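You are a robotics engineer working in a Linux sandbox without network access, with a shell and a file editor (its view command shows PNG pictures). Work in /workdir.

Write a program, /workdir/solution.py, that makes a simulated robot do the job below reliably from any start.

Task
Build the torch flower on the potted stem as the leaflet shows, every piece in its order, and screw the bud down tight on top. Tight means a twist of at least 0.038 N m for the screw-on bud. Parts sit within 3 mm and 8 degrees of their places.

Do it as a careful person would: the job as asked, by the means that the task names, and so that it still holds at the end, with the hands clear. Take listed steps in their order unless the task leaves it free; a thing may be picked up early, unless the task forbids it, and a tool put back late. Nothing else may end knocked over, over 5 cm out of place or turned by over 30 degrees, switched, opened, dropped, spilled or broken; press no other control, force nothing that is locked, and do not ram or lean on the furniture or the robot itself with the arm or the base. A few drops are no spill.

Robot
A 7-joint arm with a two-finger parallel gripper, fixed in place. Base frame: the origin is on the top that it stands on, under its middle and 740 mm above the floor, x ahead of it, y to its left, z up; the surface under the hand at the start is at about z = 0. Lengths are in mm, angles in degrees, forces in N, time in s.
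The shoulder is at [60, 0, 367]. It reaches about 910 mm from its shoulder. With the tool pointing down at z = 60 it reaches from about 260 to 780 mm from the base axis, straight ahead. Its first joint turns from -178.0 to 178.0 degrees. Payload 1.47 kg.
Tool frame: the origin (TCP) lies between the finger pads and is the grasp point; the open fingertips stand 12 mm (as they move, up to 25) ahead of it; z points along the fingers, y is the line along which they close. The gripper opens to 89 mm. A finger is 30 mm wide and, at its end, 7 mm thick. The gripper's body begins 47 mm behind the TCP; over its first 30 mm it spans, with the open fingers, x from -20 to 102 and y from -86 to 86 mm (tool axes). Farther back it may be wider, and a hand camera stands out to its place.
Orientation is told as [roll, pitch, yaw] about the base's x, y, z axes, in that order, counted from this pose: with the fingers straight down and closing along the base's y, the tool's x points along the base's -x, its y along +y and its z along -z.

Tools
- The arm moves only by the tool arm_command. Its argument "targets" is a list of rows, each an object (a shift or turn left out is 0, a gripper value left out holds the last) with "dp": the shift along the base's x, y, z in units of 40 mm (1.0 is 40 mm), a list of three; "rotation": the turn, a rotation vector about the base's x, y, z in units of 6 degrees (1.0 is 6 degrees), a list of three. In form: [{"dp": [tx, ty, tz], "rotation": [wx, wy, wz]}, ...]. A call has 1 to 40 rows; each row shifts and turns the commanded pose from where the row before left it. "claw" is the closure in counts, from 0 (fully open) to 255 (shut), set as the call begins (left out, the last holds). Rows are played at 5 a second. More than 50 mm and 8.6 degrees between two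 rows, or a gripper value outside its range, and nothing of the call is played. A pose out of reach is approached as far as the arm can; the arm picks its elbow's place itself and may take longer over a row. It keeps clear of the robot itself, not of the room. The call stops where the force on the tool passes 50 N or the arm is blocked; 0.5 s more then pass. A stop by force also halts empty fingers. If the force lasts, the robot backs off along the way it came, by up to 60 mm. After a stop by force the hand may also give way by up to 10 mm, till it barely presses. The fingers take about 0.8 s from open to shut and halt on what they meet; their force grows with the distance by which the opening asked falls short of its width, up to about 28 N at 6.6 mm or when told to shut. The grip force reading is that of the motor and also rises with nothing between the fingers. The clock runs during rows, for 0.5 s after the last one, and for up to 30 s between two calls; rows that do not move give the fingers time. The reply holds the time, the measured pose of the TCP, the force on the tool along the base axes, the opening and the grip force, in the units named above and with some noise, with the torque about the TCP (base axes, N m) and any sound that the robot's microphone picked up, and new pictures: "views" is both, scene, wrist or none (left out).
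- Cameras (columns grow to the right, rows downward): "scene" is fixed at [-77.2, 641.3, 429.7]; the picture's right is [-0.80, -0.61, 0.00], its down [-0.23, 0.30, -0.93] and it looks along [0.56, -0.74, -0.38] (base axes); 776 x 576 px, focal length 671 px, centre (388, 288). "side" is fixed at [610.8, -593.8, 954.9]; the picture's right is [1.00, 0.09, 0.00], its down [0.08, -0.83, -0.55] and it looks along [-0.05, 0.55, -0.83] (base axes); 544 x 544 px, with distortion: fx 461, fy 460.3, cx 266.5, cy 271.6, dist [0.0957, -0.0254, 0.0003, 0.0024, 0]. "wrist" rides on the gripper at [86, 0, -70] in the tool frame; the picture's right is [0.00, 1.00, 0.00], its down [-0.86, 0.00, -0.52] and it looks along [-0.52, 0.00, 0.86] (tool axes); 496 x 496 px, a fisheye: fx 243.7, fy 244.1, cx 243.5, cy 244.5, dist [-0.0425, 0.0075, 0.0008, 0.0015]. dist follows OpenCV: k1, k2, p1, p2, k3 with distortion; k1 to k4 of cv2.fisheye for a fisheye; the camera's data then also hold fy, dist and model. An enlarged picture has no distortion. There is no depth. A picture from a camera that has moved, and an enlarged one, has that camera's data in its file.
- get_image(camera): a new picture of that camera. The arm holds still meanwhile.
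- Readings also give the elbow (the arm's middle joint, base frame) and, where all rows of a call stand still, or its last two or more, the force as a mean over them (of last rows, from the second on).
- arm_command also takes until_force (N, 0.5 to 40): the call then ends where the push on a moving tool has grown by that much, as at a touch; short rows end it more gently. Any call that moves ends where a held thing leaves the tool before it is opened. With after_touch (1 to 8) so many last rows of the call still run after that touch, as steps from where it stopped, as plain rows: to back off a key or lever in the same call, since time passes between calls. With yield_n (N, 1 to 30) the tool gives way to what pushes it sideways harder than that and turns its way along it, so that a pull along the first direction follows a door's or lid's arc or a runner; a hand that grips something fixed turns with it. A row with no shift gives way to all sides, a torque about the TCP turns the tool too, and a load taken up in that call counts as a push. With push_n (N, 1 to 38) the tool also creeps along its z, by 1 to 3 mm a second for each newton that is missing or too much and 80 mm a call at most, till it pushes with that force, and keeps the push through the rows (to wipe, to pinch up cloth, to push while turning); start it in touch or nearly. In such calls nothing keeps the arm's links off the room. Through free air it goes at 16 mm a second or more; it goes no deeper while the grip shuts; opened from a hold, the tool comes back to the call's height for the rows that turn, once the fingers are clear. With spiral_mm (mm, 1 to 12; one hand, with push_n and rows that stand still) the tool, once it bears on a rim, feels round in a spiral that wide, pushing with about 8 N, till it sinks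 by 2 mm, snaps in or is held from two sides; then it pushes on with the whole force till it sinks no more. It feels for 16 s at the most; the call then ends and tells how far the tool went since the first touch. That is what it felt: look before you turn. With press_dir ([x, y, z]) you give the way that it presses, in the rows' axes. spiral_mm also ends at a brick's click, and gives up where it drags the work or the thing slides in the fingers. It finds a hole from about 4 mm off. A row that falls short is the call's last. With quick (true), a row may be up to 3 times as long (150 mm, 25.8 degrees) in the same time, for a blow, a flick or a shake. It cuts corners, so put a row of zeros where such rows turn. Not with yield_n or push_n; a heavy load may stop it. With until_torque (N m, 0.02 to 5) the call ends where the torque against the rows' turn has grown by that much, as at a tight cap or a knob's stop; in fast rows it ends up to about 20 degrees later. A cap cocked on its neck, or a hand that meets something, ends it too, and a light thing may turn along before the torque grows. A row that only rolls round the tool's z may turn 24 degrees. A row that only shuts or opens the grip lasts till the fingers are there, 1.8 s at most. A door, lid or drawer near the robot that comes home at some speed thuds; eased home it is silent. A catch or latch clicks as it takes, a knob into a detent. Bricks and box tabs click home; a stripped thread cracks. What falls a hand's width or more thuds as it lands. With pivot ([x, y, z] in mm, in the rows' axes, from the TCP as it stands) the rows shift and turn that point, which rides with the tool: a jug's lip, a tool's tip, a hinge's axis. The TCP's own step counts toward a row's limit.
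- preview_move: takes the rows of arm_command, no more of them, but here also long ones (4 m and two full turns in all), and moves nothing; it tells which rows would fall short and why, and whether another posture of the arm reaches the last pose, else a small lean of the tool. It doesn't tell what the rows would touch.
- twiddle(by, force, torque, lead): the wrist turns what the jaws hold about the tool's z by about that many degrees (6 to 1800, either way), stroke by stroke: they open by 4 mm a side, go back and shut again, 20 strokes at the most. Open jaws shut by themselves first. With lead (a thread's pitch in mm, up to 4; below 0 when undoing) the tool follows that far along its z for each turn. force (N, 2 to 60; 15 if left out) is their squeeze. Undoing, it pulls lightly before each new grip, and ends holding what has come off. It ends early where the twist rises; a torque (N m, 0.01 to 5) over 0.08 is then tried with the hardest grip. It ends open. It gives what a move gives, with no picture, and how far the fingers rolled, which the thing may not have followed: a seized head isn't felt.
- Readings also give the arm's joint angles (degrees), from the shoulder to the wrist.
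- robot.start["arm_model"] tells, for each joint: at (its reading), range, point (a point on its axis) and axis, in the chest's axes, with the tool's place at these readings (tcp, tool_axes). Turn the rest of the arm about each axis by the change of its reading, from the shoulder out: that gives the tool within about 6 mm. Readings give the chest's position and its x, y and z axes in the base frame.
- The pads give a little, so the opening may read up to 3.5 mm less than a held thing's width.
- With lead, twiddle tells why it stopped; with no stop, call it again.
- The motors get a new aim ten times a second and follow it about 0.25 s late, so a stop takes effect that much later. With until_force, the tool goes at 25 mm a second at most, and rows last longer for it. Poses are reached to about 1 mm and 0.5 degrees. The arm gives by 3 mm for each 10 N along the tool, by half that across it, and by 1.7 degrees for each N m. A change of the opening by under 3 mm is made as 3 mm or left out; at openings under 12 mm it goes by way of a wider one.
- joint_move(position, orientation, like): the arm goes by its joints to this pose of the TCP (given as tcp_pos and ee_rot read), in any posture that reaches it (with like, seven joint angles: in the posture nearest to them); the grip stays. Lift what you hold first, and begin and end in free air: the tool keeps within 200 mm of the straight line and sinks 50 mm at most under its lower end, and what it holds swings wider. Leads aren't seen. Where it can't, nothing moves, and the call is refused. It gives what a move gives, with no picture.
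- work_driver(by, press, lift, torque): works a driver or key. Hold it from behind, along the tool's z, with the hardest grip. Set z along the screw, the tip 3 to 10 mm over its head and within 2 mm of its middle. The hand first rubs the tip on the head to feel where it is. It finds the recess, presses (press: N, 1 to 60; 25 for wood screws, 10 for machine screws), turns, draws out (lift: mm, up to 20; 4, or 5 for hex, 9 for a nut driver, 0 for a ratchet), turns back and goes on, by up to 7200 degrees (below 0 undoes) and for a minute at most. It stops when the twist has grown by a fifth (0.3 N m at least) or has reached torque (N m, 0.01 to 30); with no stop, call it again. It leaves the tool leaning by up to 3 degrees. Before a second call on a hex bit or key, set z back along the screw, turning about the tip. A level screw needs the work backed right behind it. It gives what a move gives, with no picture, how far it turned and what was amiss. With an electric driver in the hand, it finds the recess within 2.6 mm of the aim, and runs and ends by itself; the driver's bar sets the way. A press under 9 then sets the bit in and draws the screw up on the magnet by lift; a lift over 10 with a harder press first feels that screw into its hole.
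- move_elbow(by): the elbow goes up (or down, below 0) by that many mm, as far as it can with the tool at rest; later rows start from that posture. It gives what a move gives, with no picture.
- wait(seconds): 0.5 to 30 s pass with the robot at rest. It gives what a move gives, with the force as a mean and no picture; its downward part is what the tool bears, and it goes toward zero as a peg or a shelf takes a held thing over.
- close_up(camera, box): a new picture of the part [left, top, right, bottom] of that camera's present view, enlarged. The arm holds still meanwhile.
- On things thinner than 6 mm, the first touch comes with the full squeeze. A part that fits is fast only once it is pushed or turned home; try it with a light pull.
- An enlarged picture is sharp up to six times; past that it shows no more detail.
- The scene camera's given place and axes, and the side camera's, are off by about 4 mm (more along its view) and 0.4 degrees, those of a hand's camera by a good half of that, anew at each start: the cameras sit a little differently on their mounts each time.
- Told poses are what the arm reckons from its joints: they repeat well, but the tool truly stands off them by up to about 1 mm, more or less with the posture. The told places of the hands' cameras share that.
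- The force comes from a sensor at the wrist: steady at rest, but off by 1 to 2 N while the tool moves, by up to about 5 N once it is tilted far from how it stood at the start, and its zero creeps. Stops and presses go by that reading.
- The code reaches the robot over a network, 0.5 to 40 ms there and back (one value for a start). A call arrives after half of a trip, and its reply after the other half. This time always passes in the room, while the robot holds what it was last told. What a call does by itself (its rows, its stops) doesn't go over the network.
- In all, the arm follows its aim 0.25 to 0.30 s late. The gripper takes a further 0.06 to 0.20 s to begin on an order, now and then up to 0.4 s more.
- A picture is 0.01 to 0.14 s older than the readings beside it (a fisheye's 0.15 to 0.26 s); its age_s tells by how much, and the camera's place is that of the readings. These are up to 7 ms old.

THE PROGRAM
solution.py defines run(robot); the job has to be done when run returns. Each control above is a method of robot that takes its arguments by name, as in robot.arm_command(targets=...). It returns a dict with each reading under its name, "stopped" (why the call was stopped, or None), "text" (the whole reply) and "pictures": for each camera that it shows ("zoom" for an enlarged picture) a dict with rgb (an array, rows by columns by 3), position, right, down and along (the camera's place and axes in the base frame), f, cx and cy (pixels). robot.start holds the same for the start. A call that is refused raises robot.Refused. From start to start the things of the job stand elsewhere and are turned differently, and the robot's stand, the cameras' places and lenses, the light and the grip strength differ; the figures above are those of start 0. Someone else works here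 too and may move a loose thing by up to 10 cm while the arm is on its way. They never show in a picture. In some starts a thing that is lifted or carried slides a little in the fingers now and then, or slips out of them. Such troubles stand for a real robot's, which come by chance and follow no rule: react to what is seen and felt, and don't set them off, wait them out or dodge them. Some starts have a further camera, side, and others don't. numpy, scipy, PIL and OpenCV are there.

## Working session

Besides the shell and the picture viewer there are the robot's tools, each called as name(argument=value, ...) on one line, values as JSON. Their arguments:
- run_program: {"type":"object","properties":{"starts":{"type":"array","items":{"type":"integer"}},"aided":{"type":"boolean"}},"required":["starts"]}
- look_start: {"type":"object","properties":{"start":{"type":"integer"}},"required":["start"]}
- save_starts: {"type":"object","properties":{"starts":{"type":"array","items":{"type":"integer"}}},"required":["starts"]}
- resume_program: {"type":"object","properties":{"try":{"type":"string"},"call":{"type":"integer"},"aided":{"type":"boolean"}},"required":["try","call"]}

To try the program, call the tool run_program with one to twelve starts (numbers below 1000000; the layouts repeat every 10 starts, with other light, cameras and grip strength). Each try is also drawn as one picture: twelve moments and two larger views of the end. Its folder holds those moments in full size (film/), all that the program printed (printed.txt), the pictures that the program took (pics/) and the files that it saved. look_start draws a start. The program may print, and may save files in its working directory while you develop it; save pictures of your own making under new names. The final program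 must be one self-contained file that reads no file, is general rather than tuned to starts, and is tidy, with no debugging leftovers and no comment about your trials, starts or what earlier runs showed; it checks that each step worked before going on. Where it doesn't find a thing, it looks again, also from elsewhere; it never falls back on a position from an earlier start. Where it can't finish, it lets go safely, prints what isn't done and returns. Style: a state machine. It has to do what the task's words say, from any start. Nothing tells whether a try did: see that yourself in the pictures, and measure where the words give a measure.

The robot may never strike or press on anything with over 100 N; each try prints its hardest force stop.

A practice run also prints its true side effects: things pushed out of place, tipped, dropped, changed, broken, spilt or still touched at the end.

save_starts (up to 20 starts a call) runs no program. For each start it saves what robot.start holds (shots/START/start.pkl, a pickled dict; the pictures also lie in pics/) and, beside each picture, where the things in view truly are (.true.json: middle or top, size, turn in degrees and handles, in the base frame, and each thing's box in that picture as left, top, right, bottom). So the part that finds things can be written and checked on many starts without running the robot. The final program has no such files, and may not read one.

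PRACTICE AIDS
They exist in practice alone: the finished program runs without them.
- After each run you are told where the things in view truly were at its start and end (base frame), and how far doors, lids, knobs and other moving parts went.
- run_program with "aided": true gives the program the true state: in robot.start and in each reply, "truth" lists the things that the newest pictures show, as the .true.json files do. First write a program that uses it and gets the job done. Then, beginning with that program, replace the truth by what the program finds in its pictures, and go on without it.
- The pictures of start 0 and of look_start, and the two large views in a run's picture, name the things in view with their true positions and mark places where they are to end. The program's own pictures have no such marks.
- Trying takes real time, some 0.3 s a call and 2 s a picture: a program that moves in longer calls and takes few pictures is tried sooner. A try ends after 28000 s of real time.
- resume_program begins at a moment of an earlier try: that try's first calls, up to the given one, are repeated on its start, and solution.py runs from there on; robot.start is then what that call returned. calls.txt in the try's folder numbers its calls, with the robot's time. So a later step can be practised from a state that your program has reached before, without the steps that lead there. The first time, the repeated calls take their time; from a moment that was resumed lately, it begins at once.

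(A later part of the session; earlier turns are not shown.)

```bash
cd /workdir && cat src/e_plan.py
```

```text
# ---------------------------------------------------------------------------------------------
# Planning.  Each grasp is weighed at the part and at the stem together.
# ---------------------------------------------------------------------------------------------

LEANS = np.array([-60, -45, -36, -28, -15, 0, 10, 20, 30, 38, 46, 55, 62, 70, 80, 90, 105, 120])
HEADINGS = np.arange(0, 360, 10)
SIGHT_LINE = 44.0  # the lean at which the hand camera looks along a held part's bore
APPROACH = 45.0
CARRY_LEVEL = STEM_TOP + 25
BASE = np.array([60.0, 0, 0])
PLATE = np.array([(-137, -137, 65), (137, 217, 102)], float)
SHELF_DEPTH, SHELF_CLEAR = 240.0, 550.0  # a shelf hangs on the wall; the arm's axis keeps this low
COLUMNS = [(0, 0, 128, 102), (60, 0, 66, 420), (-90, 168, 36, 900)]


class Room:
    """The heights of all that the hand has to keep off, on a grid over the table.

    The plate of the robot's stand floats above the table, so things may lie under its edge.
    A snug room leaves next to no margins: the fingertips may just touch.
    """

    CELL = Ground.CELL / 2

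    def __init__(self, fixed, things=(), snug=False):
        heights = np.maximum(fixed, cv2.dilate(np.minimum(fixed, BOARD_TOP), disc(not snug)))
        for thing in things:
            np.maximum.at(heights, self.cells(thing.points), thing.points[:, 2])
        self.beneath = cv2.dilate(heights, disc(2 - snug)) - 1.5 * snug
        (x0, x1), (y0, y1) = self.cells(PLATE)
        np.maximum(heights[x0:x1 + 1, y0:y1 + 1], PLATE[1, 2], out=heights[x0:x1 + 1, y0:y1 + 1])
        self.near = cv2.dilate(heights, disc(2 - snug)) - 1.5 * snug
        self.wide = cv2.dilate(heights, np.ones((17, 17)))
        self.widest = np.maximum(cv2.dilate(heights, np.ones((47, 47))),
                                 cv2.dilate(fixed * (fixed >= WALL), np.ones((75, 75))))
        free = Ground.START + 10 * self.CELL * np.argwhere(fixed[::10, ::10] < WALL)
        ways = turn(UP, np.arange(-100, 101, 2))[:, :3, 0]
        depths = np.percentile(free @ ways[:, :2].T, 99.5, axis=0)
        self.to_wall, self.wall = ways[depths.argmin()], depths.min()

    @classmethod
    def fixtures(cls, furniture, boards, things):
        """The grid for the furniture, the boards and the robot's own columns."""
        size = (2 * Ground.COUNT,) * 2
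        steps = Ground.START + cls.CELL * np.arange(size[0])
        points = lattice(steps, steps, [0])
        heights = cv2.resize(furniture, size, interpolation=cv2.INTER_NEAREST).ravel()
        for middle, radius in [(0 * UP, 340)] + [(t.middle, t.kind.radius + 30) for t in things]:
            heights[(heights > 100) & (norm((points - middle)[:, :2]) < radius)] = 0
        for where, halves in boards:
            inside = (np.abs(carry(inverse(where), points)[:, :2]) < halves - 3).all(1)
            heights[inside] = np.maximum(heights[inside], BOARD_TOP)
        for x, y, radius, height in COLUMNS:
            heights[norm(points - (x, y, 0)) < radius] = height
        return heights.reshape(size).astype(np.float32)

    @classmethod
    def cells(cls, points):
        cells = ((points[..., :2] - Ground.START) / cls.CELL + 0.5).astype(np.int32)
        cells = np.clip(cells, 0, 2 * Ground.COUNT - 1)
        return cells[..., 0], cells[..., 1]

    def gap(self, points, heights):
        """How high the lowest of each set of points is above what lies under it."""
        return (points[..., 2] - heights[self.cells(points)]).min(-1)

    def hand_gap(self, tools, skin):
        gaps = []
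        for some in np.array_split(tools, 1 + len(tools) // 400):
            points = carry(some, skin)
            cells, z = self.cells(points), points[..., 2]
            gaps.append((z - np.where(z < PLATE[0, 2], self.beneath[cells], self.near[cells])).min(1))
        return np.concatenate(gaps)

    def headroom(self, links):
        before_shelf = np.maximum(self.wall - SHELF_DEPTH - links @ self.to_wall, 0)
        return (SHELF_CLEAR + before_shelf - links[..., 2]).min(-1)

    def clears_arm(self, arm, joints):
        links = arm.links(joints)
        return (self.gap(links, self.widest) > 50) & (self.headroom(links) > -6)


def stem_room(held, width):
    """How much stem may stand above the base of a held part before it meets the hand."""
    steps = np.arange(0, 210, 3.0)
    blocked = box_gap(carry(held, steps[:, None] * UP), BODY_BOXES) < 6.5
    blocked |= box_gap(carry(held, steps[:, None] * UP), finger_boxes(width)) < 4
    return np.where(blocked.any(-1), steps[blocked.argmax(-1)], steps[-1])


class Jaws:
    """The hand as it closes on a thing of some width."""

    def __init__(self, width):
        self.width, self.opening = width, width + (9 if width < 20 else 12)
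        self.skin = hand_skin(self.opening, width)


def hand_front(boxes):
    """How far the hand reaches ahead of the TCP, for each millimetre across the tool."""
    front = np.full((301, 301), -999.0)
    for (x0, y0, _), (x1, y1, z) in boxes:
        patch = front[math.floor(x0) + 149:math.ceil(x1) + 152, math.ceil(y0) + 150:math.floor(y1) + 151]
        np.maximum(patch, z, out=patch)
    return front


class Grasps(Jaws):
    """All the ways to take one grip on a part: poses of the tool in the part's frame.

    For each: its lean, the length along which the pads bear, how nearly the hand brushes
    the rest of the part (0 to 1), and how much stem may stand above the part.
    """

    def __init__(self, kind, half, low, high, headings):
        super().__init__(2 * half)
        middle, tip = (low + high) / 2 * UP, tip_reach(self.width)
        stiff = kind.points[kind.points[:, 1] > (-7.5 if kind is BOW else -np.inf)]
        root = 7 * unit(stiff * (1, 1, 0)) + 2.5 * UP
        solid = np.concatenate([root + share * (stiff - root) for share in (0.4, 0.7, 1)])
        solid = solid[np.unique(np.round(solid / 1.7), axis=0, return_index=True)[1]]
        fronts = (hand_front(hand_boxes(self.opening, self.width + 1 + 2 * kind.soft)),
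                  hand_front(hand_boxes(self.opening) + [[-2.5], [2.5]]))

        found = []
        for lean, across in itertools.product(LEANS, (-19, -15, -11, -6, 0, 6, 11, 15, 19)):
            axes = tool_axes(headings, lean)
            local = carry(inverse(axes), solid - middle) + (across, 0, 0)
            x, y = np.moveaxis(np.round(local[..., :2]).astype(int) + 150, -1, 0)
            deepest, roomy = ((front[x, y] - local[..., 2]).max(1) + 0.3 for front in fronts)
            for along in tip - np.array([-6, -3, -0.5, 1.5, 3.5, 6, 9, 14]):
                for k in np.flatnonzero(deepest < along + 2.5):
                    depth = max(along, deepest[k])
                    found.append((axes[k], (across, 0, depth), lean, min(max(roomy[k] - depth, 0) / 6, 1)))
        axes, spots, leans, brushes = (np.array(column) for column in zip(*found))
        poses = pose(middle) @ axes @ pose(-spots)

        heights = np.linspace(low, high, 40)
        x, _, z = np.moveaxis(carry(inverse(poses), heights[:, None] * UP), -1, 0)
        inside = np.minimum(np.minimum(15 - abs(x), tip - z), (11 - abs(x) + tip - z) / 1.4)
        contact = np.mean(np.clip(inside / 1.5, 0, 1), -1) * (high - low)
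        keep = contact > 1.5
        self.poses, self.leans, self.contact, self.brushes = (a[keep] for a in (poses, leans, contact, brushes))
        self.stem_room = np.concatenate([stem_room(inverse(some), self.width)
                                         for some in np.array_split(self.poses, 20)])


@functools.cache
def grasps_of(kind):
    return [Grasps(kind, *grip) for grip in kind.grips]


def azimuth(point):
    return math.degrees(math.atan2(point[1] - BASE[1], point[0] - BASE[0]))


def backed_off(tools):
    return tools @ pose((0, 0, -APPROACH))


def aloft(tools, points, level=CARRY_LEVEL):
    """The tools raised till their points pass over the stem, and drawn away from the arm's base."""
    rise = np.maximum(level - carry(tools, points)[..., 2].min(-1), 0)
    outward = (tools[..., :3, 3] - BASE) * (1, 1, 0)
    return raised(shifted(tools, unit(outward) * np.maximum(290 - norm(outward), 0)[..., None]), rise)


def way_out(points):
    """The shortest level shift that takes points from under the plate of the robot's stand."""
    low, high = PLATE[0] - (4, 4, 99), PLATE[1] + 4
    covered = points[((points > low) & (points < high)).all(1)]
    if not len(covered):
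        return 0 * UP
    return min([*np.diag(low - covered.max(0))[:2], *np.diag(high - covered.min(0))[:2]], key=norm)


def postures_over(arm, tools, highs, room):
    """Postures high over the tools from which the arm can go down and in, and the worst strain."""
    over, strain = arm.postures(highs)
    joints, descent = over, backed_off(tools) - highs
    for step in [highs + share * descent for share in (0.33, 0.67, 1)] + [tools]:
        higher = joints
        joints, reached = arm.solve(step, higher, 14)
        fine = reached & (np.abs(joints - higher).max(-1) < 0.9) & room.clears_arm(arm, joints)
        strain = np.where(fine, np.maximum(strain, arm.strain(joints)), np.inf)
    return over, np.where(room.clears_arm(arm, over), strain, np.inf)


def likeness(picks, tried):
    """A cost for poses that are like some which have not worked."""
    return sum(8 * np.exp(-(angle_between(picks, failed) / 35) ** 2) * (distance(picks, failed) < 50)
               for failed in tried)


@dataclasses.dataclass
class Plan:
    """A grasp: the tool's poses at the part and where it goes, and the arm's postures over them."""
    cost: float
    thing: Thing
    jaws: Jaws
    pick: np.ndarray
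    over_pick: np.ndarray
    home: np.ndarray
    over_home: np.ndarray
    to_stem: bool = True


def approaches(arm, room, picks, skin):
    """Postures over each pick, and the strain of coming in from there (infinite: no way)."""
    hovers = backed_off(picks)
    highs = aloft(hovers, skin)
    joints, strain = postures_over(arm, picks, highs, room)
    for share in (0, 0.25, 0.5, 0.75):
        strain[room.gap(carry(hovers + share * (highs - hovers), skin), room.near) < 2] = np.inf
    return joints, strain


def roomy_place(room, thing):
    """A place on the table, not far from a part, with room all round it."""
    steps = np.arange(-300, 301, 10)
    shifts = lattice(steps, steps, [0])
    places = thing.middle * (1, 1, 0) + shifts
    merit = -0.1 * norm(shifts) - 999 * (abs(norm(places - BASE) - 460) > 150)
    for height, wanted in ((0, thing.kind.extent + 55), (60, 190)):
        free = cv2.distanceTransform(np.uint8(room.near <= height), cv2.DIST_L2, 5) * Room.CELL
        merit += np.minimum(free[room.cells(places)], wanted)
    return places[merit.argmax()]


def pinch_spots(thing):
    """Where level jaws bear evenly on a part, across its middle or an end: (cost, back, place, width)."""
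    for back in np.arange(0, 360, 5):
        frame = placed(tool_axes(back, 0), thing.middle)
        local = carry(inverse(frame), thing.points)
        for x in (0, local[:, 0].min())[:1 + (thing.kind.extent > 40)]:
            band = local[abs(local[:, 0] - x) < 15]
            low, high = band[:, 1].min(), band[:, 1].max()
            one, other = (band[abs(band[:, 1] - end) < 1] for end in (low, high))
            skew = norm(one[:, None, ::2] - other[:, ::2]).min()
            if 12 < high - low < WIDEST - 13 and skew < 4:
                place = carry(frame, (one.mean(0) + other.mean(0))[None] / 2)[0]
                yield skew + abs(x) / 10, back, place, high - low


def pinches(room, thing, leans):
    """Ways to pinch a part however it lies: (cost, jaws, lean, the tool's pose)."""
    on_pad = lattice((0, -5, 5, -9, 9, -11.5, 11.5, -13, 13), [0], (14, 9, 5, 3, 1.5))
    depths = np.minimum(15 - abs(on_pad[:, 0]), on_pad[:, 2])
    for cost, back, place, width in pinch_spots(thing):
        jaws = Jaws(width)
        boxes = hand_boxes(jaws.opening, width + 2)
        for lean in leans:
            tools = placed(tool_axes(back, lean), place) @ pose(on_pad - (0, 0, tip_reach(width)))
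            free = np.flatnonzero(room.hand_gap(tools, jaws.skin) > 0.6)
            for i in free[np.argsort(-depths[free])]:
                if box_gap(carry(inverse(tools[i]), thing.points[::4]), boxes).min() > 0:
                    yield cost + 15 / depths[i] + abs(lean) / 40, jaws, lean, tools[i]
                    break


def plan_aside(arm, room, thing, tried, right_it):
    """The best pinch that takes a part to a roomy place, and may right it if it is upside down."""
    upside_down = right_it and tilt(thing.pose) > 115 and not thing.kind.two_way
    leans = (60, 52, 44) if upside_down else (0, 12, 25, 40, 55, -12, -25, -40)
    options = [(cost + likeness(pick, tried), jaws, lean, pick)
               for cost, jaws, lean, pick in pinches(room, thing, leans)]
    place, best, yaws = roomy_place(room, thing), None, np.arange(-135, 181, 45)
    for cost, jaws, lean, pick in sorted(options, key=lambda option: option[0]):
        if best and cost + 2 > best.cost:
            break
        rolled = turn(pick[:3, 1], -(lean + 55) * upside_down) @ pose(-thing.middle)
        lowest = min(carry(rolled, thing.points)[:, 2].min(), carry(rolled @ pick, jaws.skin)[:, 2].min() - 1)
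        homes = pose(place - lowest * UP) @ turn(UP, yaws) @ rolled @ pick
        joints, strain = approaches(arm, room, np.concatenate([pick[None], homes]), jaws.skin)
        costs = cost + strain[0] + strain[1:] + abs(yaws) / 90 + upside_down * tilt(rolled @ thing.pose) / 8
        i = costs.argmin()
        if costs[i] < (best.cost if best else np.inf):
            best = Plan(costs[i], thing, jaws, pick, joints[0], homes[i], joints[1 + i], False)
    return best


class Planner:
    """Finds the best way to bring a part to any of its seats on the stem.

    room holds all but the part itself; stack_room also leaves out the stem.
    tried are poses of the tool that have not worked.
    """

    def __init__(self, arm, seats, room, stack_room, tried, on_stem):
        self.arm, self.seats, self.room, self.stack_room = arm, seats, room, stack_room
        self.tried, self.on_stem = tried, on_stem
        self.level, self.fall_cost = seats[0, 2, 3], 0.04 if len(seats) > 9 else 0.12
        tools = placed(tool_axes(HEADINGS[:, None], LEANS), seats[0, :3, 3] + 22 * UP)
        self.joints, self.strain = postures_over(
            arm, tools, raised(tools, CARRY_LEVEL - self.level), stack_room)

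    def best(self, thing):
        starts = thing.pose @ flips(thing.kind)[:1 if self.on_stem else 2]
        best = None
        for start, grasps in itertools.product(starts, grasps_of(thing.kind)):
            costs, homes, over_homes = self.weigh(thing.kind, start, grasps)
            order = np.argsort(costs)[:np.isfinite(costs).sum()]
            for batch in np.array_split(order, 1 + len(order) // 1000):
                if not len(batch) or (best and costs[batch[0]] + 0.5 > best.cost):
                    break
                for i, more, joints in self.feasible(Thing(thing.kind, start), grasps, batch, homes):
                    if not best or costs[i] + more < best.cost:
                        best = Plan(costs[i] + more, Thing(thing.kind, start), grasps,
                                    start @ grasps.poses[i], joints, homes[i], over_homes[i])
        return best

    def drops(self, grasps):
        return np.maximum(0, STEM_TOP - self.level - grasps.stem_room)

    def weigh(self, kind, start, grasps):
        """Each grasp's cost before obstacles, with its best pose and posture at the stem."""
        sideways = grasps.poses[:, :3, 1] @ np.swapaxes(self.seats[:, :3, :3], 1, 2)
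        backs = np.round(np.degrees(np.arctan2(-sideways[..., 0], sideways[..., 1])) / 10)
        backs, leans = backs.astype(int) % 36, np.searchsorted(LEANS, grasps.leans)
        seat = self.strain[backs, leans].argmin(0)
        cells = backs[seat, np.arange(len(seat))], leans
        picks, drops = start @ grasps.poses, self.drops(grasps)
        costs = (self.strain[cells] + 22 / grasps.contact + self.fall_cost * drops + (drops > 3)
                 + ((180 - tilt(picks)) / 50) ** 2 + (picks[:, 2, 1] / 0.26) ** 2
                 + (9 if kind.soft else 3) * np.sin(np.radians(grasps.leans - SIGHT_LINE)) ** 2
                 + (grasps.leans / 90) ** 2 + 2 * grasps.brushes + (grasps.leans < -10) * (6 if kind is BUD else 1))
        costs[(tilt(picks) < 100) | (drops > (0 if self.on_stem else STEM_TOP - self.level - 3))] = np.inf
        return costs + likeness(picks, self.tried), self.seats[seat] @ grasps.poses, self.joints[cells]

    def feasible(self, thing, grasps, batch, homes):
        """Those of a batch that the room and the arm allow, with their added cost and posture."""
        picks = thing.pose @ grasps.poses[batch]
        gaps = self.room.hand_gap(picks, grasps.skin)
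        free = np.flatnonzero(gaps > 0.6)
        ways = np.round(picks[free, :3, 1:3].reshape(-1, 6) * 8)
        alike = np.unique(np.c_[ways, gaps[free] > 1.8], axis=0, return_index=True)[1]
        batch, picks, gaps = batch[free[alike]], picks[free[alike]], gaps[free[alike]]
        if not len(batch):
            return []
        joints, costs = approaches(self.arm, self.room, picks, grasps.skin)
        short = 0.6 - self.stack_room.hand_gap(
            raised(homes[batch], self.drops(grasps)[batch]), grasps.skin)
        costs[short > (0 if self.on_stem else 60)] = np.inf
        costs += 1.2 / gaps + self.fall_cost * np.maximum(short, 0)
        return [option for option in zip(batch, costs, joints) if option[1] < np.inf]
```

```bash
cd /workdir && cat src/f_robot.py
```

```text
# ---------------------------------------------------------------------------------------------
# Moving and looking.
# ---------------------------------------------------------------------------------------------

class Slipped(Exception):
    """What the hand held is no longer in it."""


class Blocked(Exception):
    """The tool did not get to where it was sent."""


class Hand:
    """The robot's controls, in terms of poses of the tool."""

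    def __init__(self, robot):
        self.robot, self.reading, self.arm = robot, robot.start, Arm(robot.start)
        self.lens, self.bias, self.held_width = Lens(), np.zeros(3), None
        self.fisheye = self.view(robot.start["pictures"]["wrist"])
        self.aim, self.level, self.came_from = self.tool, CARRY_LEVEL, self.joints

    @property
    def tool(self):
        axes = Rotation.from_euler("xyz", self.reading["ee_rot"], degrees=True).as_matrix()
        return pose(self.reading["tcp_pos"] + self.bias, axes @ FINGERS_DOWN)

    @property
    def joints(self):
        return np.radians(self.reading["joint angles"])

    @property
    def opening(self):
        return self.reading["grip_width"]

    @property
    def twist(self):
        return self.reading["torque"][2]

    @property
    def wrist(self):
        return self.reading["joint angles"][6]

    @property
    def back(self):
        """The heading of the hand's back, while its fingers point down."""
        return back_of(self.tool)

    def command(self, control, course, **arguments):
        """Runs a control that should lead along a course of poses; tells whether it did."""
        reply = getattr(self.robot, control)(**arguments)
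        self.came_from = self.joints
        self.reading = {**self.reading, **reply}
        tool = self.tool
        if reply["stopped"]:
            course = np.concatenate([between(p, q, np.linspace(0, 1, 30))
                                     for p, q in zip([self.aim, *course], course)])
            course = [course[(distance(course, tool) + angle_between(course, tool)).argmin()]]
        near = distance(course[-1], tool) < 6 and angle_between(course[-1], tool) < 3
        self.aim = course[-1] if near else tool
        if self.held_width and (self.opening < 0.5 * self.held_width or "left" in str(reply["stopped"])):
            self.held_width, self.aim = None, tool
            raise Slipped
        return near and not reply["stopped"]

    def follow(self, legs, rest=0, **arguments):
        """Goes straight through legs of (pose, mm per row); tells whether it got to the end."""
        rows, aims = [], [self.aim]
        for target, step in legs:
            shift = target[:3, 3] - aims[-1][:3, 3]
            spin = np.degrees(rotation_vector(target[:3, :3] @ aims[-1][:3, :3].T))
            count = max(1, math.ceil(max(norm(shift) / step, norm(spin) / 7)))
            rows += [{"dp": (shift / count / 40).tolist(), "rotation": (spin / count / 6).tolist()}] * count
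            aims += list(between(aims[-1], target, np.arange(1, count + 1) / count))
        rows, aims = rows + [{}] * rest, aims[1:] + aims[-1:] * rest
        return all(self.command("arm_command", aims[i:i + 40], targets=rows[i:i + 40], **arguments)
                   for i in range(0, len(rows), 40))

    def move(self, *targets, step=35, rest=0):
        if not self.follow([(target, step) for target in targets], rest):
            raise Blocked

    def feel(self, legs, force=4.0):
        """Follows legs till something pushes back; tells whether something did."""
        return not self.follow(legs, until_force=force)

    def retreat(self):
        """Goes back a part of the way that the last move came."""
        course = self.arm.forward(np.linspace(self.joints, self.came_from, 9)[1:4])[0]
        self.follow([(tool, 15) for tool in course])

    def pause(self):
        self.command("wait", [self.aim], seconds=0.5)

    def steady_twist(self):
        twists = [self.twist]
        for _ in range(3):
            self.pause()
            twists.append(self.twist)
        return np.mean(twists)

    def open(self, opening):
        self.held_width = None
        claw = round(float(np.clip(255 * (1 - opening / WIDEST), 0, 255)))
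        self.command("arm_command", [self.aim], targets=[{}], claw=claw)

    def let_go(self, opening):
        self.open(opening)
        self.follow([(backed_off(self.aim), 12)])

    def grip(self, width, gently=False):
        """Closes the fingers; tells whether they hold something about that wide."""
        asked = width - 6.5 if gently else 0
        self.open(asked)
        if max(width - 8, asked + 1.2) < self.opening < width + 3:
            self.held_width = self.opening
        return self.held_width is not None

    def roll(self, degrees, step, torque=None):
        """Turns about the tool's z, following the thread if it holds; tells whether it got round."""
        count = math.ceil(abs(degrees) / step)
        turns = degrees * np.arange(1, count + 1) / count
        lead = THREAD_PITCH / 360 * bool(self.held_width)
        row = {"dp": [0, 0, -lead * turns[0] / 40], "rotation": [0, 0, -turns[0] / 6]}
        return self.command("arm_command", raised(self.aim @ turn(UP, turns), -lead * turns),
                            targets=[row] * count, **({"until_torque": torque} if torque else {}))

    def overhead(self, tool, like, points, room):
        """A pose and posture with these points over the plant, as far as the shelf allows."""
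        high = aloft(tool, points, self.level)
        joints = self.arm.solve(high, like)[0]
        high = raised(high, min(room.headroom(self.arm.links(joints)), 0))
        return high, *self.arm.solve(high, joints)

    def rise(self, room, points=None):
        """Lifts the hand, or these points of it and of what it holds, over the plant."""
        points = hand_skin(self.opening) if points is None else points
        high = self.overhead(self.aim, self.joints, points, room)[0]
        if distance(high, self.aim) > 3:
            self.move(high)

    def travel(self, target, like, room, load=np.zeros((0, 3))):
        """Goes up, across over the plant and down to a pose, with the arm's posture near like."""
        points = np.concatenate([hand_skin(self.opening)[::2], load])
        self.rise(room, points)
        high, last, reached = self.overhead(target, like, points, room)
        if not reached:
            raise Blocked
        for joints in self.stages(self.joints, last, points, room, 3):
            self.swing(joints)
        self.move(high, target, rest=1)

    def stages(self, first, last, points, room, depth):
        """Postures on the way from first to last, so close that the tool keeps to a free course."""
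        path = np.linspace(first, last, 15)
        tools = self.arm.forward(path)[0]
        places = tools[:, :3, 3]
        plain = (norm(places - np.linspace(places[0], places[-1], 15)).max() < 120
                 and places[:, 2].min() > places[[0, -1], 2].min() - 15
                 and places[:, 2].max() < places[[0, -1], 2].max() + 25
                 and room.gap(carry(tools[2:-2], points), room.wide).min() > 8
                 and room.clears_arm(self.arm, path[2:-2]).all())
        if plain or not depth:
            return [last]
        outward = (places[7] - BASE) * (1, 1, 0)
        radius = np.clip(norm((places[[0, -1]] - BASE)[:, :2]).mean(), 390, 470)
        joints = self.arm.bent_to(path[7], BASE + radius * unit(outward) + places[[0, -1], 2].mean() * UP)
        high = self.overhead(self.arm.forward(joints)[0], joints, points, room)[0]
        joints = self.arm.bent_to(joints, high[:3, 3])
        return (self.stages(first, joints, points, room, depth - 1)
                + self.stages(joints, last, points, room, depth - 1))

    def swing(self, joints):
        """Goes to a posture by the joints, or else along the course that these would take."""
        target = self.arm.forward(joints)[0]
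        axes = target[:3, :3] @ FINGERS_DOWN
        yaw = math.degrees(math.atan2(axes[1, 0], axes[0, 0]))
        rest = turn(UP, -yaw)[:3, :3] @ axes
        orientation = np.degrees(np.arctan2(-rest[[1, 2], [2, 0]], rest[[1, 0], [1, 0]])).tolist() + [yaw]
        try:
            there = self.command("joint_move", [target], position=(target[:3, 3] - self.bias).tolist(),
                                 orientation=orientation, like=np.degrees(joints).tolist())
        except self.robot.Refused:
            count = 2 + int(np.abs(joints - self.joints).max() / 0.1)
            course = self.arm.forward(np.linspace(self.joints, joints, count)[1:])[0]
            there = self.follow([(tool, 45) for tool in course])
        if not there:
            raise Blocked

    def view(self, picture):
        seat = pose(picture["position"], squared_up([picture[k] for k in ("right", "down", "along")]))
        tool = seat @ inverse(CAMERA)
        self.bias = tool[:3, 3] - self.reading["tcp_pos"]
        return View(picture, tool, self.opening, self.lens)

    def look(self):
        reply = self.robot.get_image(camera="wrist")
        self.reading = {**self.reading, **reply}
        return self.view(reply["pictures"]["wrist"])

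    def look_at(self, point, radius):
        """An enlarged picture of the ball of that radius about a point."""
        wide = self.fisheye
        wide.tool = self.tool
        half = np.clip(1.1 * wide.focal[0] * math.asin(min(radius / norm(point - wide.eye), 0.9)), 21, 150)
        middle = np.clip(wide.project(point), half + 1, wide.size - half - 1)
        corner = np.round(middle - half).astype(int)
        reply = self.robot.close_up(camera="wrist", box=[*corner.tolist(), *(corner + int(2 * half)).tolist()])
        self.reading = {**self.reading, **reply}
        return self.view(reply["pictures"]["zoom"])
```

```bash
cd /workdir && sed -n 1,300p src/g_job.py
```

```text
# ---------------------------------------------------------------------------------------------
# The job, as a state machine.
# ---------------------------------------------------------------------------------------------

State = enum.Enum("State", "SURVEY CHOOSE SEARCH REACH PICK CARRY THREAD RELEASE INSPECT ADJUST "
                           "SET_DOWN SCREW REGRIP STROKE TIGHTEN RECOVER FINISH GIVE_UP END")

MOST_PLANS, MOST_SURVEYS, MOST_PROBES, MOST_STROKES = 12, 10, 12, 36
YAW_TOLERANCES = (3.2, 4, 5, 6, 7)  # what passes after no, one, two ... adjustments
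HEIGHT_TOLERANCE = 2.5
BUD_ENTRY, BUD_GRIP, BUD_OPENING, BUD_PRESS = 5.0, 276.0, 36.0, 1.3
FREE_RUN, WRIST_TRAVEL = 6 * 360 - 35.0, 115.0  # the turn before the bud begins to bear; the stroke
BEARING_TWIST, TIGHT_TWIST, MOST_TWIST = 0.025, 0.065, 0.09


def station(bearing, radius, lean, height=316.0):
    """A pose from which the hand camera looks down on the table."""
    return pose(BASE) @ turn(UP, bearing) @ pose((radius, 0, height)) @ tool_axes(180, lean)


def upright_fit(spread, rise=0.01):
    """The spread for a thing that stands upright."""
    return 0.01, 0.01, 0.01, spread, spread, rise


class Feeler:
    """Where the stem may be, as seen from where it was thought to be, while a bore feels for it."""

    SLIDES, ENTERS = 0.6, 1.8

    def __init__(self, least_known):
        self.places = lattice(np.arange(-4.5, 4.6, 0.3), np.arange(-4.5, 4.6, 0.3), [0])
        along = self.places @ least_known
        spread = norm(self.places) ** 2 - 0.6 * along ** 2
        self.belief = (1 + spread / 0.5) ** -2.5

    def likeliest(self, radius):
        near = above(-norm(self.places[:, None] - self.places), -radius, 0.8)
        return self.places[(near @ self.belief).argmax()]

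    def stopped(self, offset, entered):
        """Takes note of a try that met the stem's tip, or entered and caught on its side."""
        off = norm(self.places[:, :2] - offset[:2])
        missed = above(off, self.ENTERS, 1.0)
        self.belief *= 0.02 + (above(off, self.SLIDES, 0.7) * (1 - missed) if entered else missed)


def upright(where):
    """A nearly upright pose without its tilt."""
    return placed(turn(UP, heading(where)), where[:3, 3])


class Job:
    def __init__(self, robot):
        self.hand = Hand(robot)
        self.fixed = np.zeros((2 * Ground.COUNT,) * 2, np.float32)
        self.pot, self.loose, self.stack, self.facing = None, [], [], 0.0
        self.plan = self.chosen = self.held = self.on_stem = self.last_seen = self.fault = None
        self.tried, self.plans_made, self.surveys, self.adjustments = [], 0, 0, 0
        self.strokes, self.turned, self.unloaded, self.tight = 0, 0.0, 0.0, False

    def run(self, state=State.SURVEY):
        while state is not State.END:
            try:
                state = getattr(self, state.name.lower())()
            except Slipped:
                state = self.after_slip()
            except (Blocked, self.hand.robot.Refused):
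                state = {State.GIVE_UP: State.FINISH, State.FINISH: State.END}.get(state, State.RECOVER)

    # What is known -------------------------------------------------------------------------

    @property
    def kind(self):
        return LEAFLET[len(self.stack)][0]

    @property
    def level(self):
        return SOIL + sum(kind.rise for kind, _ in LEAFLET[:len(self.stack)])

    def plant(self, stem=True):
        if self.pot is None:
            return []
        own = [Thing(POT, self.pot)]
        if stem:
            own += [Thing(STEM, self.pot)] + [self.on_stem] * bool(self.on_stem)
        return own + [Thing(thing.kind, self.pot @ thing.pose) for thing in self.stack]

    def room(self, without=None, stem=True, snug=False):
        return Room(self.fixed, self.plant(stem) + [t for t in self.loose if t is not without], snug)

    def seats(self):
        """Every pose on the stem that is right for the piece in turn; the bow sets the facing."""
        kind, yaw = LEAFLET[len(self.stack)]
        level = STEM_TOP - BUD_ENTRY if kind is BUD else self.level
        return raised(self.pot, level) @ turn(UP, self.facing + yaw) @ spins(MOSS if kind is BOW else kind)

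    def nearest_seat(self, where):
        seats = self.seats()
        if len(seats) > 9:
            return placed(upright(where), seats[0, :3, 3])
        return seats[angle_between(seats, where).argmin()]

    def go(self, target, like=None):
        if like is None:
            like = self.hand.arm.postures(target[None])[0][0]
        if self.hand.held_width:
            self.hand.travel(target, like, self.room(), carry(self.held, self.kind.points[::9]))
        else:
            self.hand.travel(target, like, self.room())

    def next_piece(self, placed_thing):
        self.stack.append(Thing(placed_thing.kind, inverse(self.pot) @ placed_thing.pose))
        self.on_stem, self.last_seen, self.tried, self.plans_made, self.adjustments = None, None, [], 0, 0
        return State.CHOOSE

    # Finding things ------------------------------------------------------------------------

    def scan(self, stations, around=None):
        """Wide pictures from the stations, and enlarged ones of what looks like parts."""
        wide, tiles = [], []
        self.hand.open(0)
        for target in stations:
            try:
                self.go(target)
            except Blocked:
                continue
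            wide.append(self.hand.look())
            if self.pot is None:
                self.hand.lens.learn_cast(wide)
            known = self.plant() * bool(self.stack) + self.loose
            tiles += [self.hand.look_at(*tile) for tile in worth_enlarging(wide[-1], known, around)]
        return wide, tiles

    def missing(self):
        kinds = [kind for kind, _ in LEAFLET[len(self.stack):]]
        for thing in self.loose:
            kinds.remove(thing.kind)
        return sorted(kinds, key=lambda kind: -kind.extent)

    def take_stock(self, views, around=None):
        for kind in self.missing():
            found = find_part(kind, views, self.plant() + self.loose, around,
                              0.6 if self.surveys < 3 else 0.5)
            if found:
                self.loose.append(found)

    def survey(self):
        """Looks over the whole table for the pot, the parts and what is in the way."""
        self.surveys += 1
        if self.surveys > MOST_SURVEYS:
            return self.fail("the pot or a part was not found")
        side = 1 if self.surveys % 2 else -1
        outer = [station(side * b, 412, 28) for b in np.arange(105, -106, -35) - 9 * (self.surveys // 2 % 2)]
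        inner = [station(side * b, 360, -8) for b in np.arange(-88, 89, 35) + 7 * (self.surveys % 3 - 1)]
        wide, tiles = self.scan(outer + inner)
        ground = Ground(wide)
        if not self.find_pot(ground, tiles + wide):
            return State.SURVEY
        if not self.hand.lens.calibrated and not self.calibrate(tiles):
            return State.SURVEY
        self.take_stock(tiles)
        self.fixed = Room.fixtures(ground.furniture(), ground.boards(tiles), self.plant() + self.loose)
        return State.CHOOSE

    def find_pot(self, ground, views):
        """Tells whether the pot shows anywhere; under the flower, only a little of it does."""
        best, enough = None, 0.3
        for guess in [self.pot] * bool(self.stack) + list(ground.pots()):
            flower = [Thing(thing.kind, guess @ thing.pose) for thing in self.stack]
            fit = Fit(POT, guess, closest(views, guess[:3, 3] + 30 * UP)[:8], 6, upright_fit(10), flower)
            if fit.match > enough:
                best, enough = fit, fit.match + 0.15 * (guess is self.pot)
        if best:
            self.pot = pose((*best.pose[:2, 3], 0))
        return best is not None

    def calibrate(self, tiles):
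        """Looks at the stem and the pot from three sides, to learn where the camera sits."""
        hand, (soil, tip) = self.hand, self.pot[:3, 3] + np.outer((SOIL, STEM_TOP), UP)
        pots, stems = closest(tiles, soil)[:8], []
        hand.open(WIDEST)
        for side in (60, 180, 300):
            self.go(placed(tool_axes(azimuth(tip) + side, 0), tip + 45 * UP))
            stems.append(hand.look_at(tip - 6 * UP, 14))
            pots.append(hand.look_at(soil, 55))
        self.pot = calibrate(hand.lens, self.pot, [(POT, v) for v in pots] + [(STEM, v) for v in stems])
        tops = [Fit(stem_above(210), self.pot, [view], 1.5, upright_fit(0.3)) for view in stems]
        hand.lens.calibrated = min(top.match for top in tops) > 0.4
        if not hand.lens.calibrated:
            hand.lens.seat = np.eye(4)
        return hand.lens.calibrated

    def search(self):
        """Looks from nearby for a part that is not where it was, and then everywhere."""
        around, self.last_seen = self.last_seen, None
        if around is None:
            return State.SURVEY
        radius = norm((around - BASE)[:2])
        reach = np.clip(radius, 340, 520)
        lean = np.clip(24 + (radius - reach) / 12, 8, 40)
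        stations = [station(azimuth(around) + side, reach, lean, 290) for side in (-16, 0, 16)]
        self.take_stock(self.scan(stations, around)[1], around)
        return State.CHOOSE

    def lose(self, thing):
        self.loose, self.last_seen = [t for t in self.loose if t is not thing], thing.middle
        return State.SEARCH

    # Taking a part -------------------------------------------------------------------------

    def plans(self, things):
        """Lists of plans for any of some parts, from the most to the least wanted sort."""
        arm, tried = self.hand.arm, self.tried
        for snug in (False, True):
            rooms = [(thing, self.room(thing, True, snug), self.room(thing, False, snug)) for thing in things]
            yield [Planner(arm, self.seats(), *both, tried, False).best(thing) for thing, *both in rooms]
            yield [plan_aside(arm, room, thing, tried, True) for thing, room, _ in rooms]
        yield [plan_aside(arm, room, thing, tried, False) for thing, room, _ in rooms]

    def choose(self):
        """Plans the grasp of the piece that is next on the leaflet."""
        self.plans_made += 1
        if self.plans_made > MOST_PLANS:
            return self.fail("it could not be put on the stem")
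        things = [thing for thing in self.loose if thing.kind is self.kind]
        if not things:
            return State.SEARCH
        plans = next(filter(any, self.plans(things)), None)
        if plans is None:
            return self.lose(things[0])
        self.plan, self.chosen = min(zip(plans, things), key=lambda p: p[0].cost if p[0] else math.inf)
        return State.REACH

    def reach(self):
        """Goes near the part and makes sure that it still lies as planned."""
        plan = self.plan
        self.tried.append(plan.pick)
        self.hand.open(plan.jaws.opening)
        self.go(backed_off(plan.pick), plan.over_pick)
        self.tried.pop()
        view = self.hand.look_at(plan.thing.middle, self.kind.extent + 12)
        others = [thing for thing in self.loose if thing is not self.chosen]
        fit = Fit(self.kind, plan.thing.pose, [view], 4, (2, 2, 3, 2, 2, 0.5), others)
        shift, angle = misfit(self.kind, plan.thing.pose, fit.pose)
        if fit.match < 0.4 or shift > 3.5 or angle > 8:
            return self.lose(self.chosen)
        plan.pick = shifted(plan.pick, fit.middle - plan.thing.middle)
        plan.thing = fit
        return State.PICK

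    def take(self, plan):
        """Feels its way onto the part and grips it; leaves it be if that does not go as planned."""
        hand = self.hand
        hand.move(backed_off(plan.pick))
        hand.feel([(plan.pick @ pose((0, 0, -9)), 5), (raised(plan.pick, -0.6), 1.5)])
        if distance(hand.tool, plan.pick) < 3.5 and hand.grip(plan.jaws.width, self.kind.soft):
            self.held = inverse(hand.tool) @ plan.thing.pose
            self.held[1, 3] -= carry(self.held, self.kind.middle[None])[0, 1]
            return True
        self.tried.append(plan.pick)
        hand.let_go(plan.jaws.opening)
        return False

    def pick(self):
        hand, plan = self.hand, self.plan
        if not self.take(plan):
            return self.lose(self.chosen)
        self.loose.remove(self.chosen)
        self.tried.append(plan.pick)
        lifted = raised(hand.tool, 14)
        out = way_out(np.concatenate([plan.thing.points, carry(lifted, plan.jaws.skin)]))
        if hand.feel([(lifted, 4), (shifted(lifted, out), 5)], 12):
            return State.SET_DOWN
        if plan.to_stem:
            return State.CARRY
        plan.thing = Thing(self.kind, plan.home @ self.held)
        plan.pick, plan.over_pick = plan.home, plan.over_home
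        return State.SET_DOWN

    def set_down(self):
        """Lays the part back where it came from, or where the arm stands if it cannot get there."""
        hand, plan = self.hand, self.plan
        if distance(hand.tool, plan.pick) > 30:
            with contextlib.suppress(Blocked):
                self.go(raised(backed_off(plan.pick), 25), plan.over_pick)
                hand.feel([(raised(plan.pick, 25), 5)])
        part = Thing(self.kind, hand.aim @ self.held)
        hand.feel([(raised(hand.aim, plan.thing.points[:, 2].min() - part.points[:, 2].min()), 2)])
        part = Thing(self.kind, hand.tool @ self.held)
        hand.let_go(plan.jaws.opening)
        return self.lose(part)

    # Putting it on the stem ----------------------------------------------------------------

    def see_held(self):
        """Measures how the part lies between the fingers; tells whether it was made out."""
        kind = self.kind.squeezed(self.held[1, :3], self.hand.opening)
```

```bash
cd /workdir && sed -n 300,560p src/g_job.py
```

```text
        kind = self.kind.squeezed(self.held[1, :3], self.hand.opening)
        view = self.hand.look_at(Thing(kind, self.hand.tool @ self.held).middle, kind.extent + 14)
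        about = pose((0, 0, tip_reach(self.hand.opening) - 4))
        best = Fit(kind, view.tool @ self.held, [view], 3, (2, 4, 6, 0.8, 1, 0.8), frame=view.tool)
        enough = best.match + 0.15
        for swung, slid in itertools.product((0, 14, -14, 30, -30), (0, 6, 12)):
            if best.match > 0.85:
                break
            guess = pose((0, 0, slid)) @ about @ turn(EY, swung) @ inverse(about) @ self.held
            fit = Fit(kind, view.tool @ guess, [view], 4, (2, 6, 6, 2.5, 1, 2.5), frame=view.tool)
            best = fit if fit.match > max(enough, best.match) else best
        self.held = inverse(view.tool) @ best.pose
        return best.match > 0.4

    def home(self):
        """The tool's pose that has the held part on its seat."""
        return self.nearest_seat(self.plan.home @ self.held) @ inverse(self.held)

    def lookout(self, tool, side):
        """A pose over the stem, just so far off that neither hand nor part hides the stem's top."""
        arm, load, eye = self.hand.arm, carry(self.held, self.kind.points[::3]), CAMERA[:3, 3]
        shaft = self.pot[:3, 3] + lattice([-4, 4], [-4, 4], STEM_TOP - np.arange(0, 26, 5))
        least = 90 if self.kind is SLEEVE else 30
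        offsets = lattice(side * np.arange(least, 110, 6), np.arange(-120, 121, 15))
        offsets = offsets[norm(offsets).argsort()] @ [tool[:3, 1], np.cross(tool[:3, 1], UP)]
        for leaning in between(tool, placed(tool_axes(back_of(tool), 25), tool[:3, 3]), (0, 0.35, 0.7, 1)):
            poses = shifted(self.over_stem(leaning), offsets)
            joints, reached = arm.solve(poses, self.plan.over_home)
            for there in poses[reached & (arm.strain(joints) < 3)]:
                seen = carry(inverse(there), shaft)
                if not (behind_hand(seen, self.hand.opening).any()
                        or (unit(seen - eye) @ unit(load - eye).T).max() > 0.9995):
                    return there
        return self.over_stem(tool)

    def over_stem(self, tool):
        return aloft(tool, np.concatenate([self.plan.jaws.skin, carry(self.held, self.kind.points)]))

    def carry(self):
        """Brings the part over the stem, and measures both as they stand."""
        hand = self.hand
        tip = self.pot[:3, 3] + (STEM_TOP - 10) * UP
        self.go(self.lookout(self.plan.home, 1), self.plan.over_home)
        views = [hand.look_at(tip, 20)]
        if not self.see_held() or angle_between(self.home(), self.plan.home) > 40:
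            return State.SET_DOWN
        hand.move(self.lookout(self.home(), -1), rest=1)
        views.append(hand.look_at(tip, 20))
        top = stem_above(max(self.level + 2, 210))
        stem = Fit(top, self.pot, views, 1.6, upright_fit(1, 0.5))
        if stem.match < 0.75:
            stem = max(stem, Fit(top, self.pot, views, 5, upright_fit(4, 0.5)), key=lambda fit: fit.match)
        if stem.match < 0.5:
            return self.lose_stem()
        self.pot = pose((*stem.pose[:2, 3], 0))
        return State.THREAD

    def lose_stem(self):
        self.set_down()
        return State.SURVEY

    def thread(self):
        """Feels for the stem with the bore, then slides the part down as far as the hand can go."""
        hand, is_bud = self.hand, self.kind is BUD
        hand.move(self.over_stem(self.home()))
        feeler = Feeler(np.cross(hand.tool[:3, 1], UP))
        seat_level, clear, entered = self.seats()[0, 2, 3], STEM_TOP + 5, False
        for _ in range(MOST_PROBES):
            line = shifted(self.home(), feeler.likeliest(Feeler.SLIDES * (1 + is_bud)))
            lowest = max(0, STEM_TOP - self.level - stem_room(self.held, hand.opening),
                         0.5 - self.room(stem=False).hand_gap(line[None], self.plan.jaws.skin)[0])
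            ready = raised(line, clear - seat_level)
            past = raised(line, -2 if is_bud else np.clip(seat_level + lowest - STEM_TOP, -17, -6)
                          + STEM_TOP - seat_level)
            hand.move(ready, rest=not entered)
            caught = hand.feel([(past, 1.6)], 3.5)
            base = (hand.tool @ self.held)[:3, 3]
            entered = base[2] < STEM_TOP - 3.4
            if not caught or (entered and is_bud):
                break
            feeler.stopped(base - self.pot[:3, 3], entered)
            clear = base[2] + 2.5 if entered else STEM_TOP + 5
            hand.move(raised(hand.aim, clear - base[2]), rest=not entered)
            if not entered and not self.see_held():
                return State.SET_DOWN
        if not entered:
            return self.lose_stem()
        self.on_stem = Thing(self.kind, self.home() @ self.held)
        if not caught and not is_bud:
            end = raised(line, min(lowest, hand.aim[2, 3] - line[2, 3]))
            hand.feel([(raised(end, min(5, hand.aim[2, 3] - end[2, 3])), 5), (end, 1.2)], 5)
        return State.RELEASE

    def release(self):
        self.last_seen = self.hand.tool[:3, 3]
        self.on_stem = Thing(self.kind, self.nearest_seat(self.hand.tool @ self.held))
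        self.hand.let_go(self.plan.jaws.opening)
        return State.INSPECT

    def see_on_stem(self):
        """The piece in turn as it sits on the stem, or None if it is not there."""
        kind, seat, hand = self.kind, self.on_stem.pose, self.hand
        hand.level = CARRY_LEVEL + 35 * (kind is BUD)
        hand.rise(self.room())
        hand.open(WIDEST)
        views = []
        over = station(azimuth(seat[:3, 3]), norm((seat[:3, 3] - BASE)[:2]) - 25, 15, 290)
        over = raised(over, hand.level - CARRY_LEVEL)
        self.go(shifted(over, 55 * over[:3, 1]))
        views.append(hand.look_at(self.on_stem.middle, kind.extent + 14))
        hand.move(shifted(over, -55 * over[:3, 1]), rest=1)
        views.append(hand.look_at(self.on_stem.middle, kind.extent + 14))
        period = 360 / kind.folds if kind.folds else 1
        yaws = sorted(np.arange(-period / 2, period / 2, 12) + period / 2 % 12, key=abs) if kind.folds else [0]
        best = None
        for rise, yaw in itertools.product((0, 7), yaws):
            fit = Fit(kind, raised(seat, rise) @ turn(UP, yaw), views, 4, (3, 3, 12, 0.8, 0.8, 3))
            best = max(best or fit, fit, key=lambda fit: fit.match)
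            if best.match > 0.8:
                break
        return best if best.match > 0.5 else None

    def inspect(self):
        """Checks that the piece is on the stem, down on the one before and rightly turned."""
        found = self.on_stem = self.see_on_stem()
        if found is None:
            self.hand.level = CARRY_LEVEL
            return State.SEARCH
        seat = self.nearest_seat(found.pose)
        if self.kind is BUD:
            return State.FINISH if self.tight and found.pose[2, 3] < self.level + 3 else State.SCREW
        if (abs(wrap(heading(found.pose) - heading(seat))) > YAW_TOLERANCES[self.adjustments]
                or found.pose[2, 3] - seat[2, 3] > HEIGHT_TOLERANCE):
            if self.adjustments + 1 == len(YAW_TOLERANCES):
                return self.fail("it does not sit right on the stem")
            return State.ADJUST
        if self.kind is BOW:
            self.facing = heading(seat)
        return self.next_piece(Thing(self.kind, placed(upright(found.pose), seat[:3, 3])))

    def adjust(self):
        """Takes the piece again where it sits, and turns it or presses it to its place."""
        hand, seat = self.hand, self.nearest_seat(self.on_stem.pose)
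        self.adjustments += 1
        rise = self.on_stem.pose[2, 3] - seat[2, 3]
        thing = Thing(self.kind, placed(upright(self.on_stem.pose),
                                        seat[:3, 3] + rise * (rise > HEIGHT_TOLERANCE) * UP))
        room = self.room(stem=False)
        plan = Planner(hand.arm, seat[None], room, room, self.tried, True).best(thing)
        if plan is None:
            self.adjustments = len(YAW_TOLERANCES) - 1
            return State.INSPECT
        self.plan = plan
        hand.open(plan.jaws.opening)
        self.go(backed_off(plan.pick), plan.over_pick)
        if not self.take(plan):
            return State.INSPECT
        hand.pause()
        self.see_held()
        error = wrap(heading(seat) - heading(hand.tool @ self.held))
        axis = pose((hand.tool @ self.held)[:3, 3])
        turned = axis @ turn(UP, np.linspace(0, error, 2 + int(abs(error) / 3))) @ inverse(axis) @ hand.aim
        hand.feel([(tool, 3) for tool in turned]
                  + [(raised(turned[-1], seat[2, 3] - thing.pose[2, 3]), 2)], 6)
        self.see_held()
        return State.RELEASE

    # The bud, and the end ------------------------------------------------------------------

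    def screw(self):
        """Brings the open hand down over the bud, with the wrist wound back."""
        hand, axis = self.hand, self.pot[:3, 3]
        grip = placed(tool_axes(azimuth(axis) + WRIST_TRAVEL - 180, 0), axis + BUD_GRIP * UP)
        self.tight, self.strokes = False, self.strokes + 1
        if self.strokes > MOST_STROKES:
            return self.fail("it did not come tight")
        hand.open(BUD_OPENING)
        self.go(raised(grip, 45))
        return State.INSPECT if hand.feel([(grip, 5)], 3) else State.REGRIP

    def regrip(self):
        """Takes the bud anew, centred on it by sight so that the pot stays flat on the table."""
        hand = self.hand
        self.strokes += 1
        hand.open(BUD_OPENING)
        views = [hand.look_at(self.on_stem.middle, 42)]
        if hand.wrist > WRIST_TRAVEL - 35:
            hand.roll(-WRIST_TRAVEL - hand.wrist, 20)
            views.append(hand.look_at(self.on_stem.middle, 42))
        bud = Fit(BUD, upright(self.on_stem.pose), views, 4, upright_fit(3, 0.5))
        if bud.match < 0.5 or self.strokes > MOST_STROKES:
            return State.INSPECT
        self.on_stem, self.pot, hand.aim = bud, placed(self.pot, (*bud.pose[:2, 3], 0)), hand.tool
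        hand.move(placed(tool_axes(hand.back, 0), self.pot[:3, 3] + BUD_GRIP * UP), rest=1)
        self.unloaded = hand.steady_twist()
        if not hand.grip(2 * BUD.grips[0][0]):
            hand.open(BUD_OPENING)
            return State.INSPECT
        hand.move(raised(hand.aim, -BUD_PRESS))
        return State.STROKE if self.turned < FREE_RUN - 10 else State.TIGHTEN

    def stroke(self):
        """Runs the bud down the thread, as far as the wrist goes or till it begins to bear."""
        hand, start = self.hand, self.hand.back
        free = hand.roll(min(WRIST_TRAVEL - hand.wrist, FREE_RUN - self.turned), 7, 0.04)
        self.turned += (start - hand.back + 10) % 360 - 10
        return State.REGRIP if free else State.TIGHTEN

    def tighten(self):
        """Presses the pot harder on the table and turns on by small steps, measuring the twist."""
        hand, start, twists = self.hand, self.hand.back, [0.0, 0.0]
        hand.move(raised(hand.aim, -BUD_PRESS))
        for _ in range(7):
            hand.roll(2 if max(twists) > BEARING_TWIST else 4, 1)
            twists.append(hand.twist - self.unloaded)
            if np.mean(twists[-3:]) > TIGHT_TWIST or (twists[-1] > MOST_TWIST
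                                                      and twists[-2] > BEARING_TWIST):
                self.tight = True
                hand.let_go(BUD_OPENING)
                return State.INSPECT
        self.turned += wrap(start - hand.back)
        return State.REGRIP

    def after_slip(self):
        """A part that left the fingers over the stem may be on it; else it has to be found."""
        self.last_seen = (self.hand.tool @ self.held)[:3, 3]
        return State.RELEASE if norm(self.last_seen[:2] - self.pot[:2, 3]) < 15 else State.SEARCH

    def recover(self):
        """After a move that did not get through: lets go of what is held, and goes on from there."""
        self.plans_made += 1
        if self.plans_made > MOST_PLANS:
            return self.fail("the arm could not get there")
        self.hand.retreat()
        if self.hand.held_width:
            return State.RELEASE if self.on_stem else State.SET_DOWN
        if self.on_stem:
            return State.INSPECT
        return State.SURVEY if self.pot is None else State.CHOOSE

    def fail(self, fault):
        self.fault = fault
        return State.GIVE_UP

    def give_up(self):
        names = ", ".join(kind.name for kind, _ in LEAFLET[len(self.stack):])
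        print(f"Not done: {names}. Stopped at the {self.kind.name}: {self.fault}.")
        if self.hand.held_width:
            self.set_down()
        return State.FINISH

    def finish(self):
        """Takes the open hand up and away."""
        self.hand.rise(self.room())
        self.hand.open(WIDEST)
        return State.END


def run(robot):
    Job(robot).run()
```

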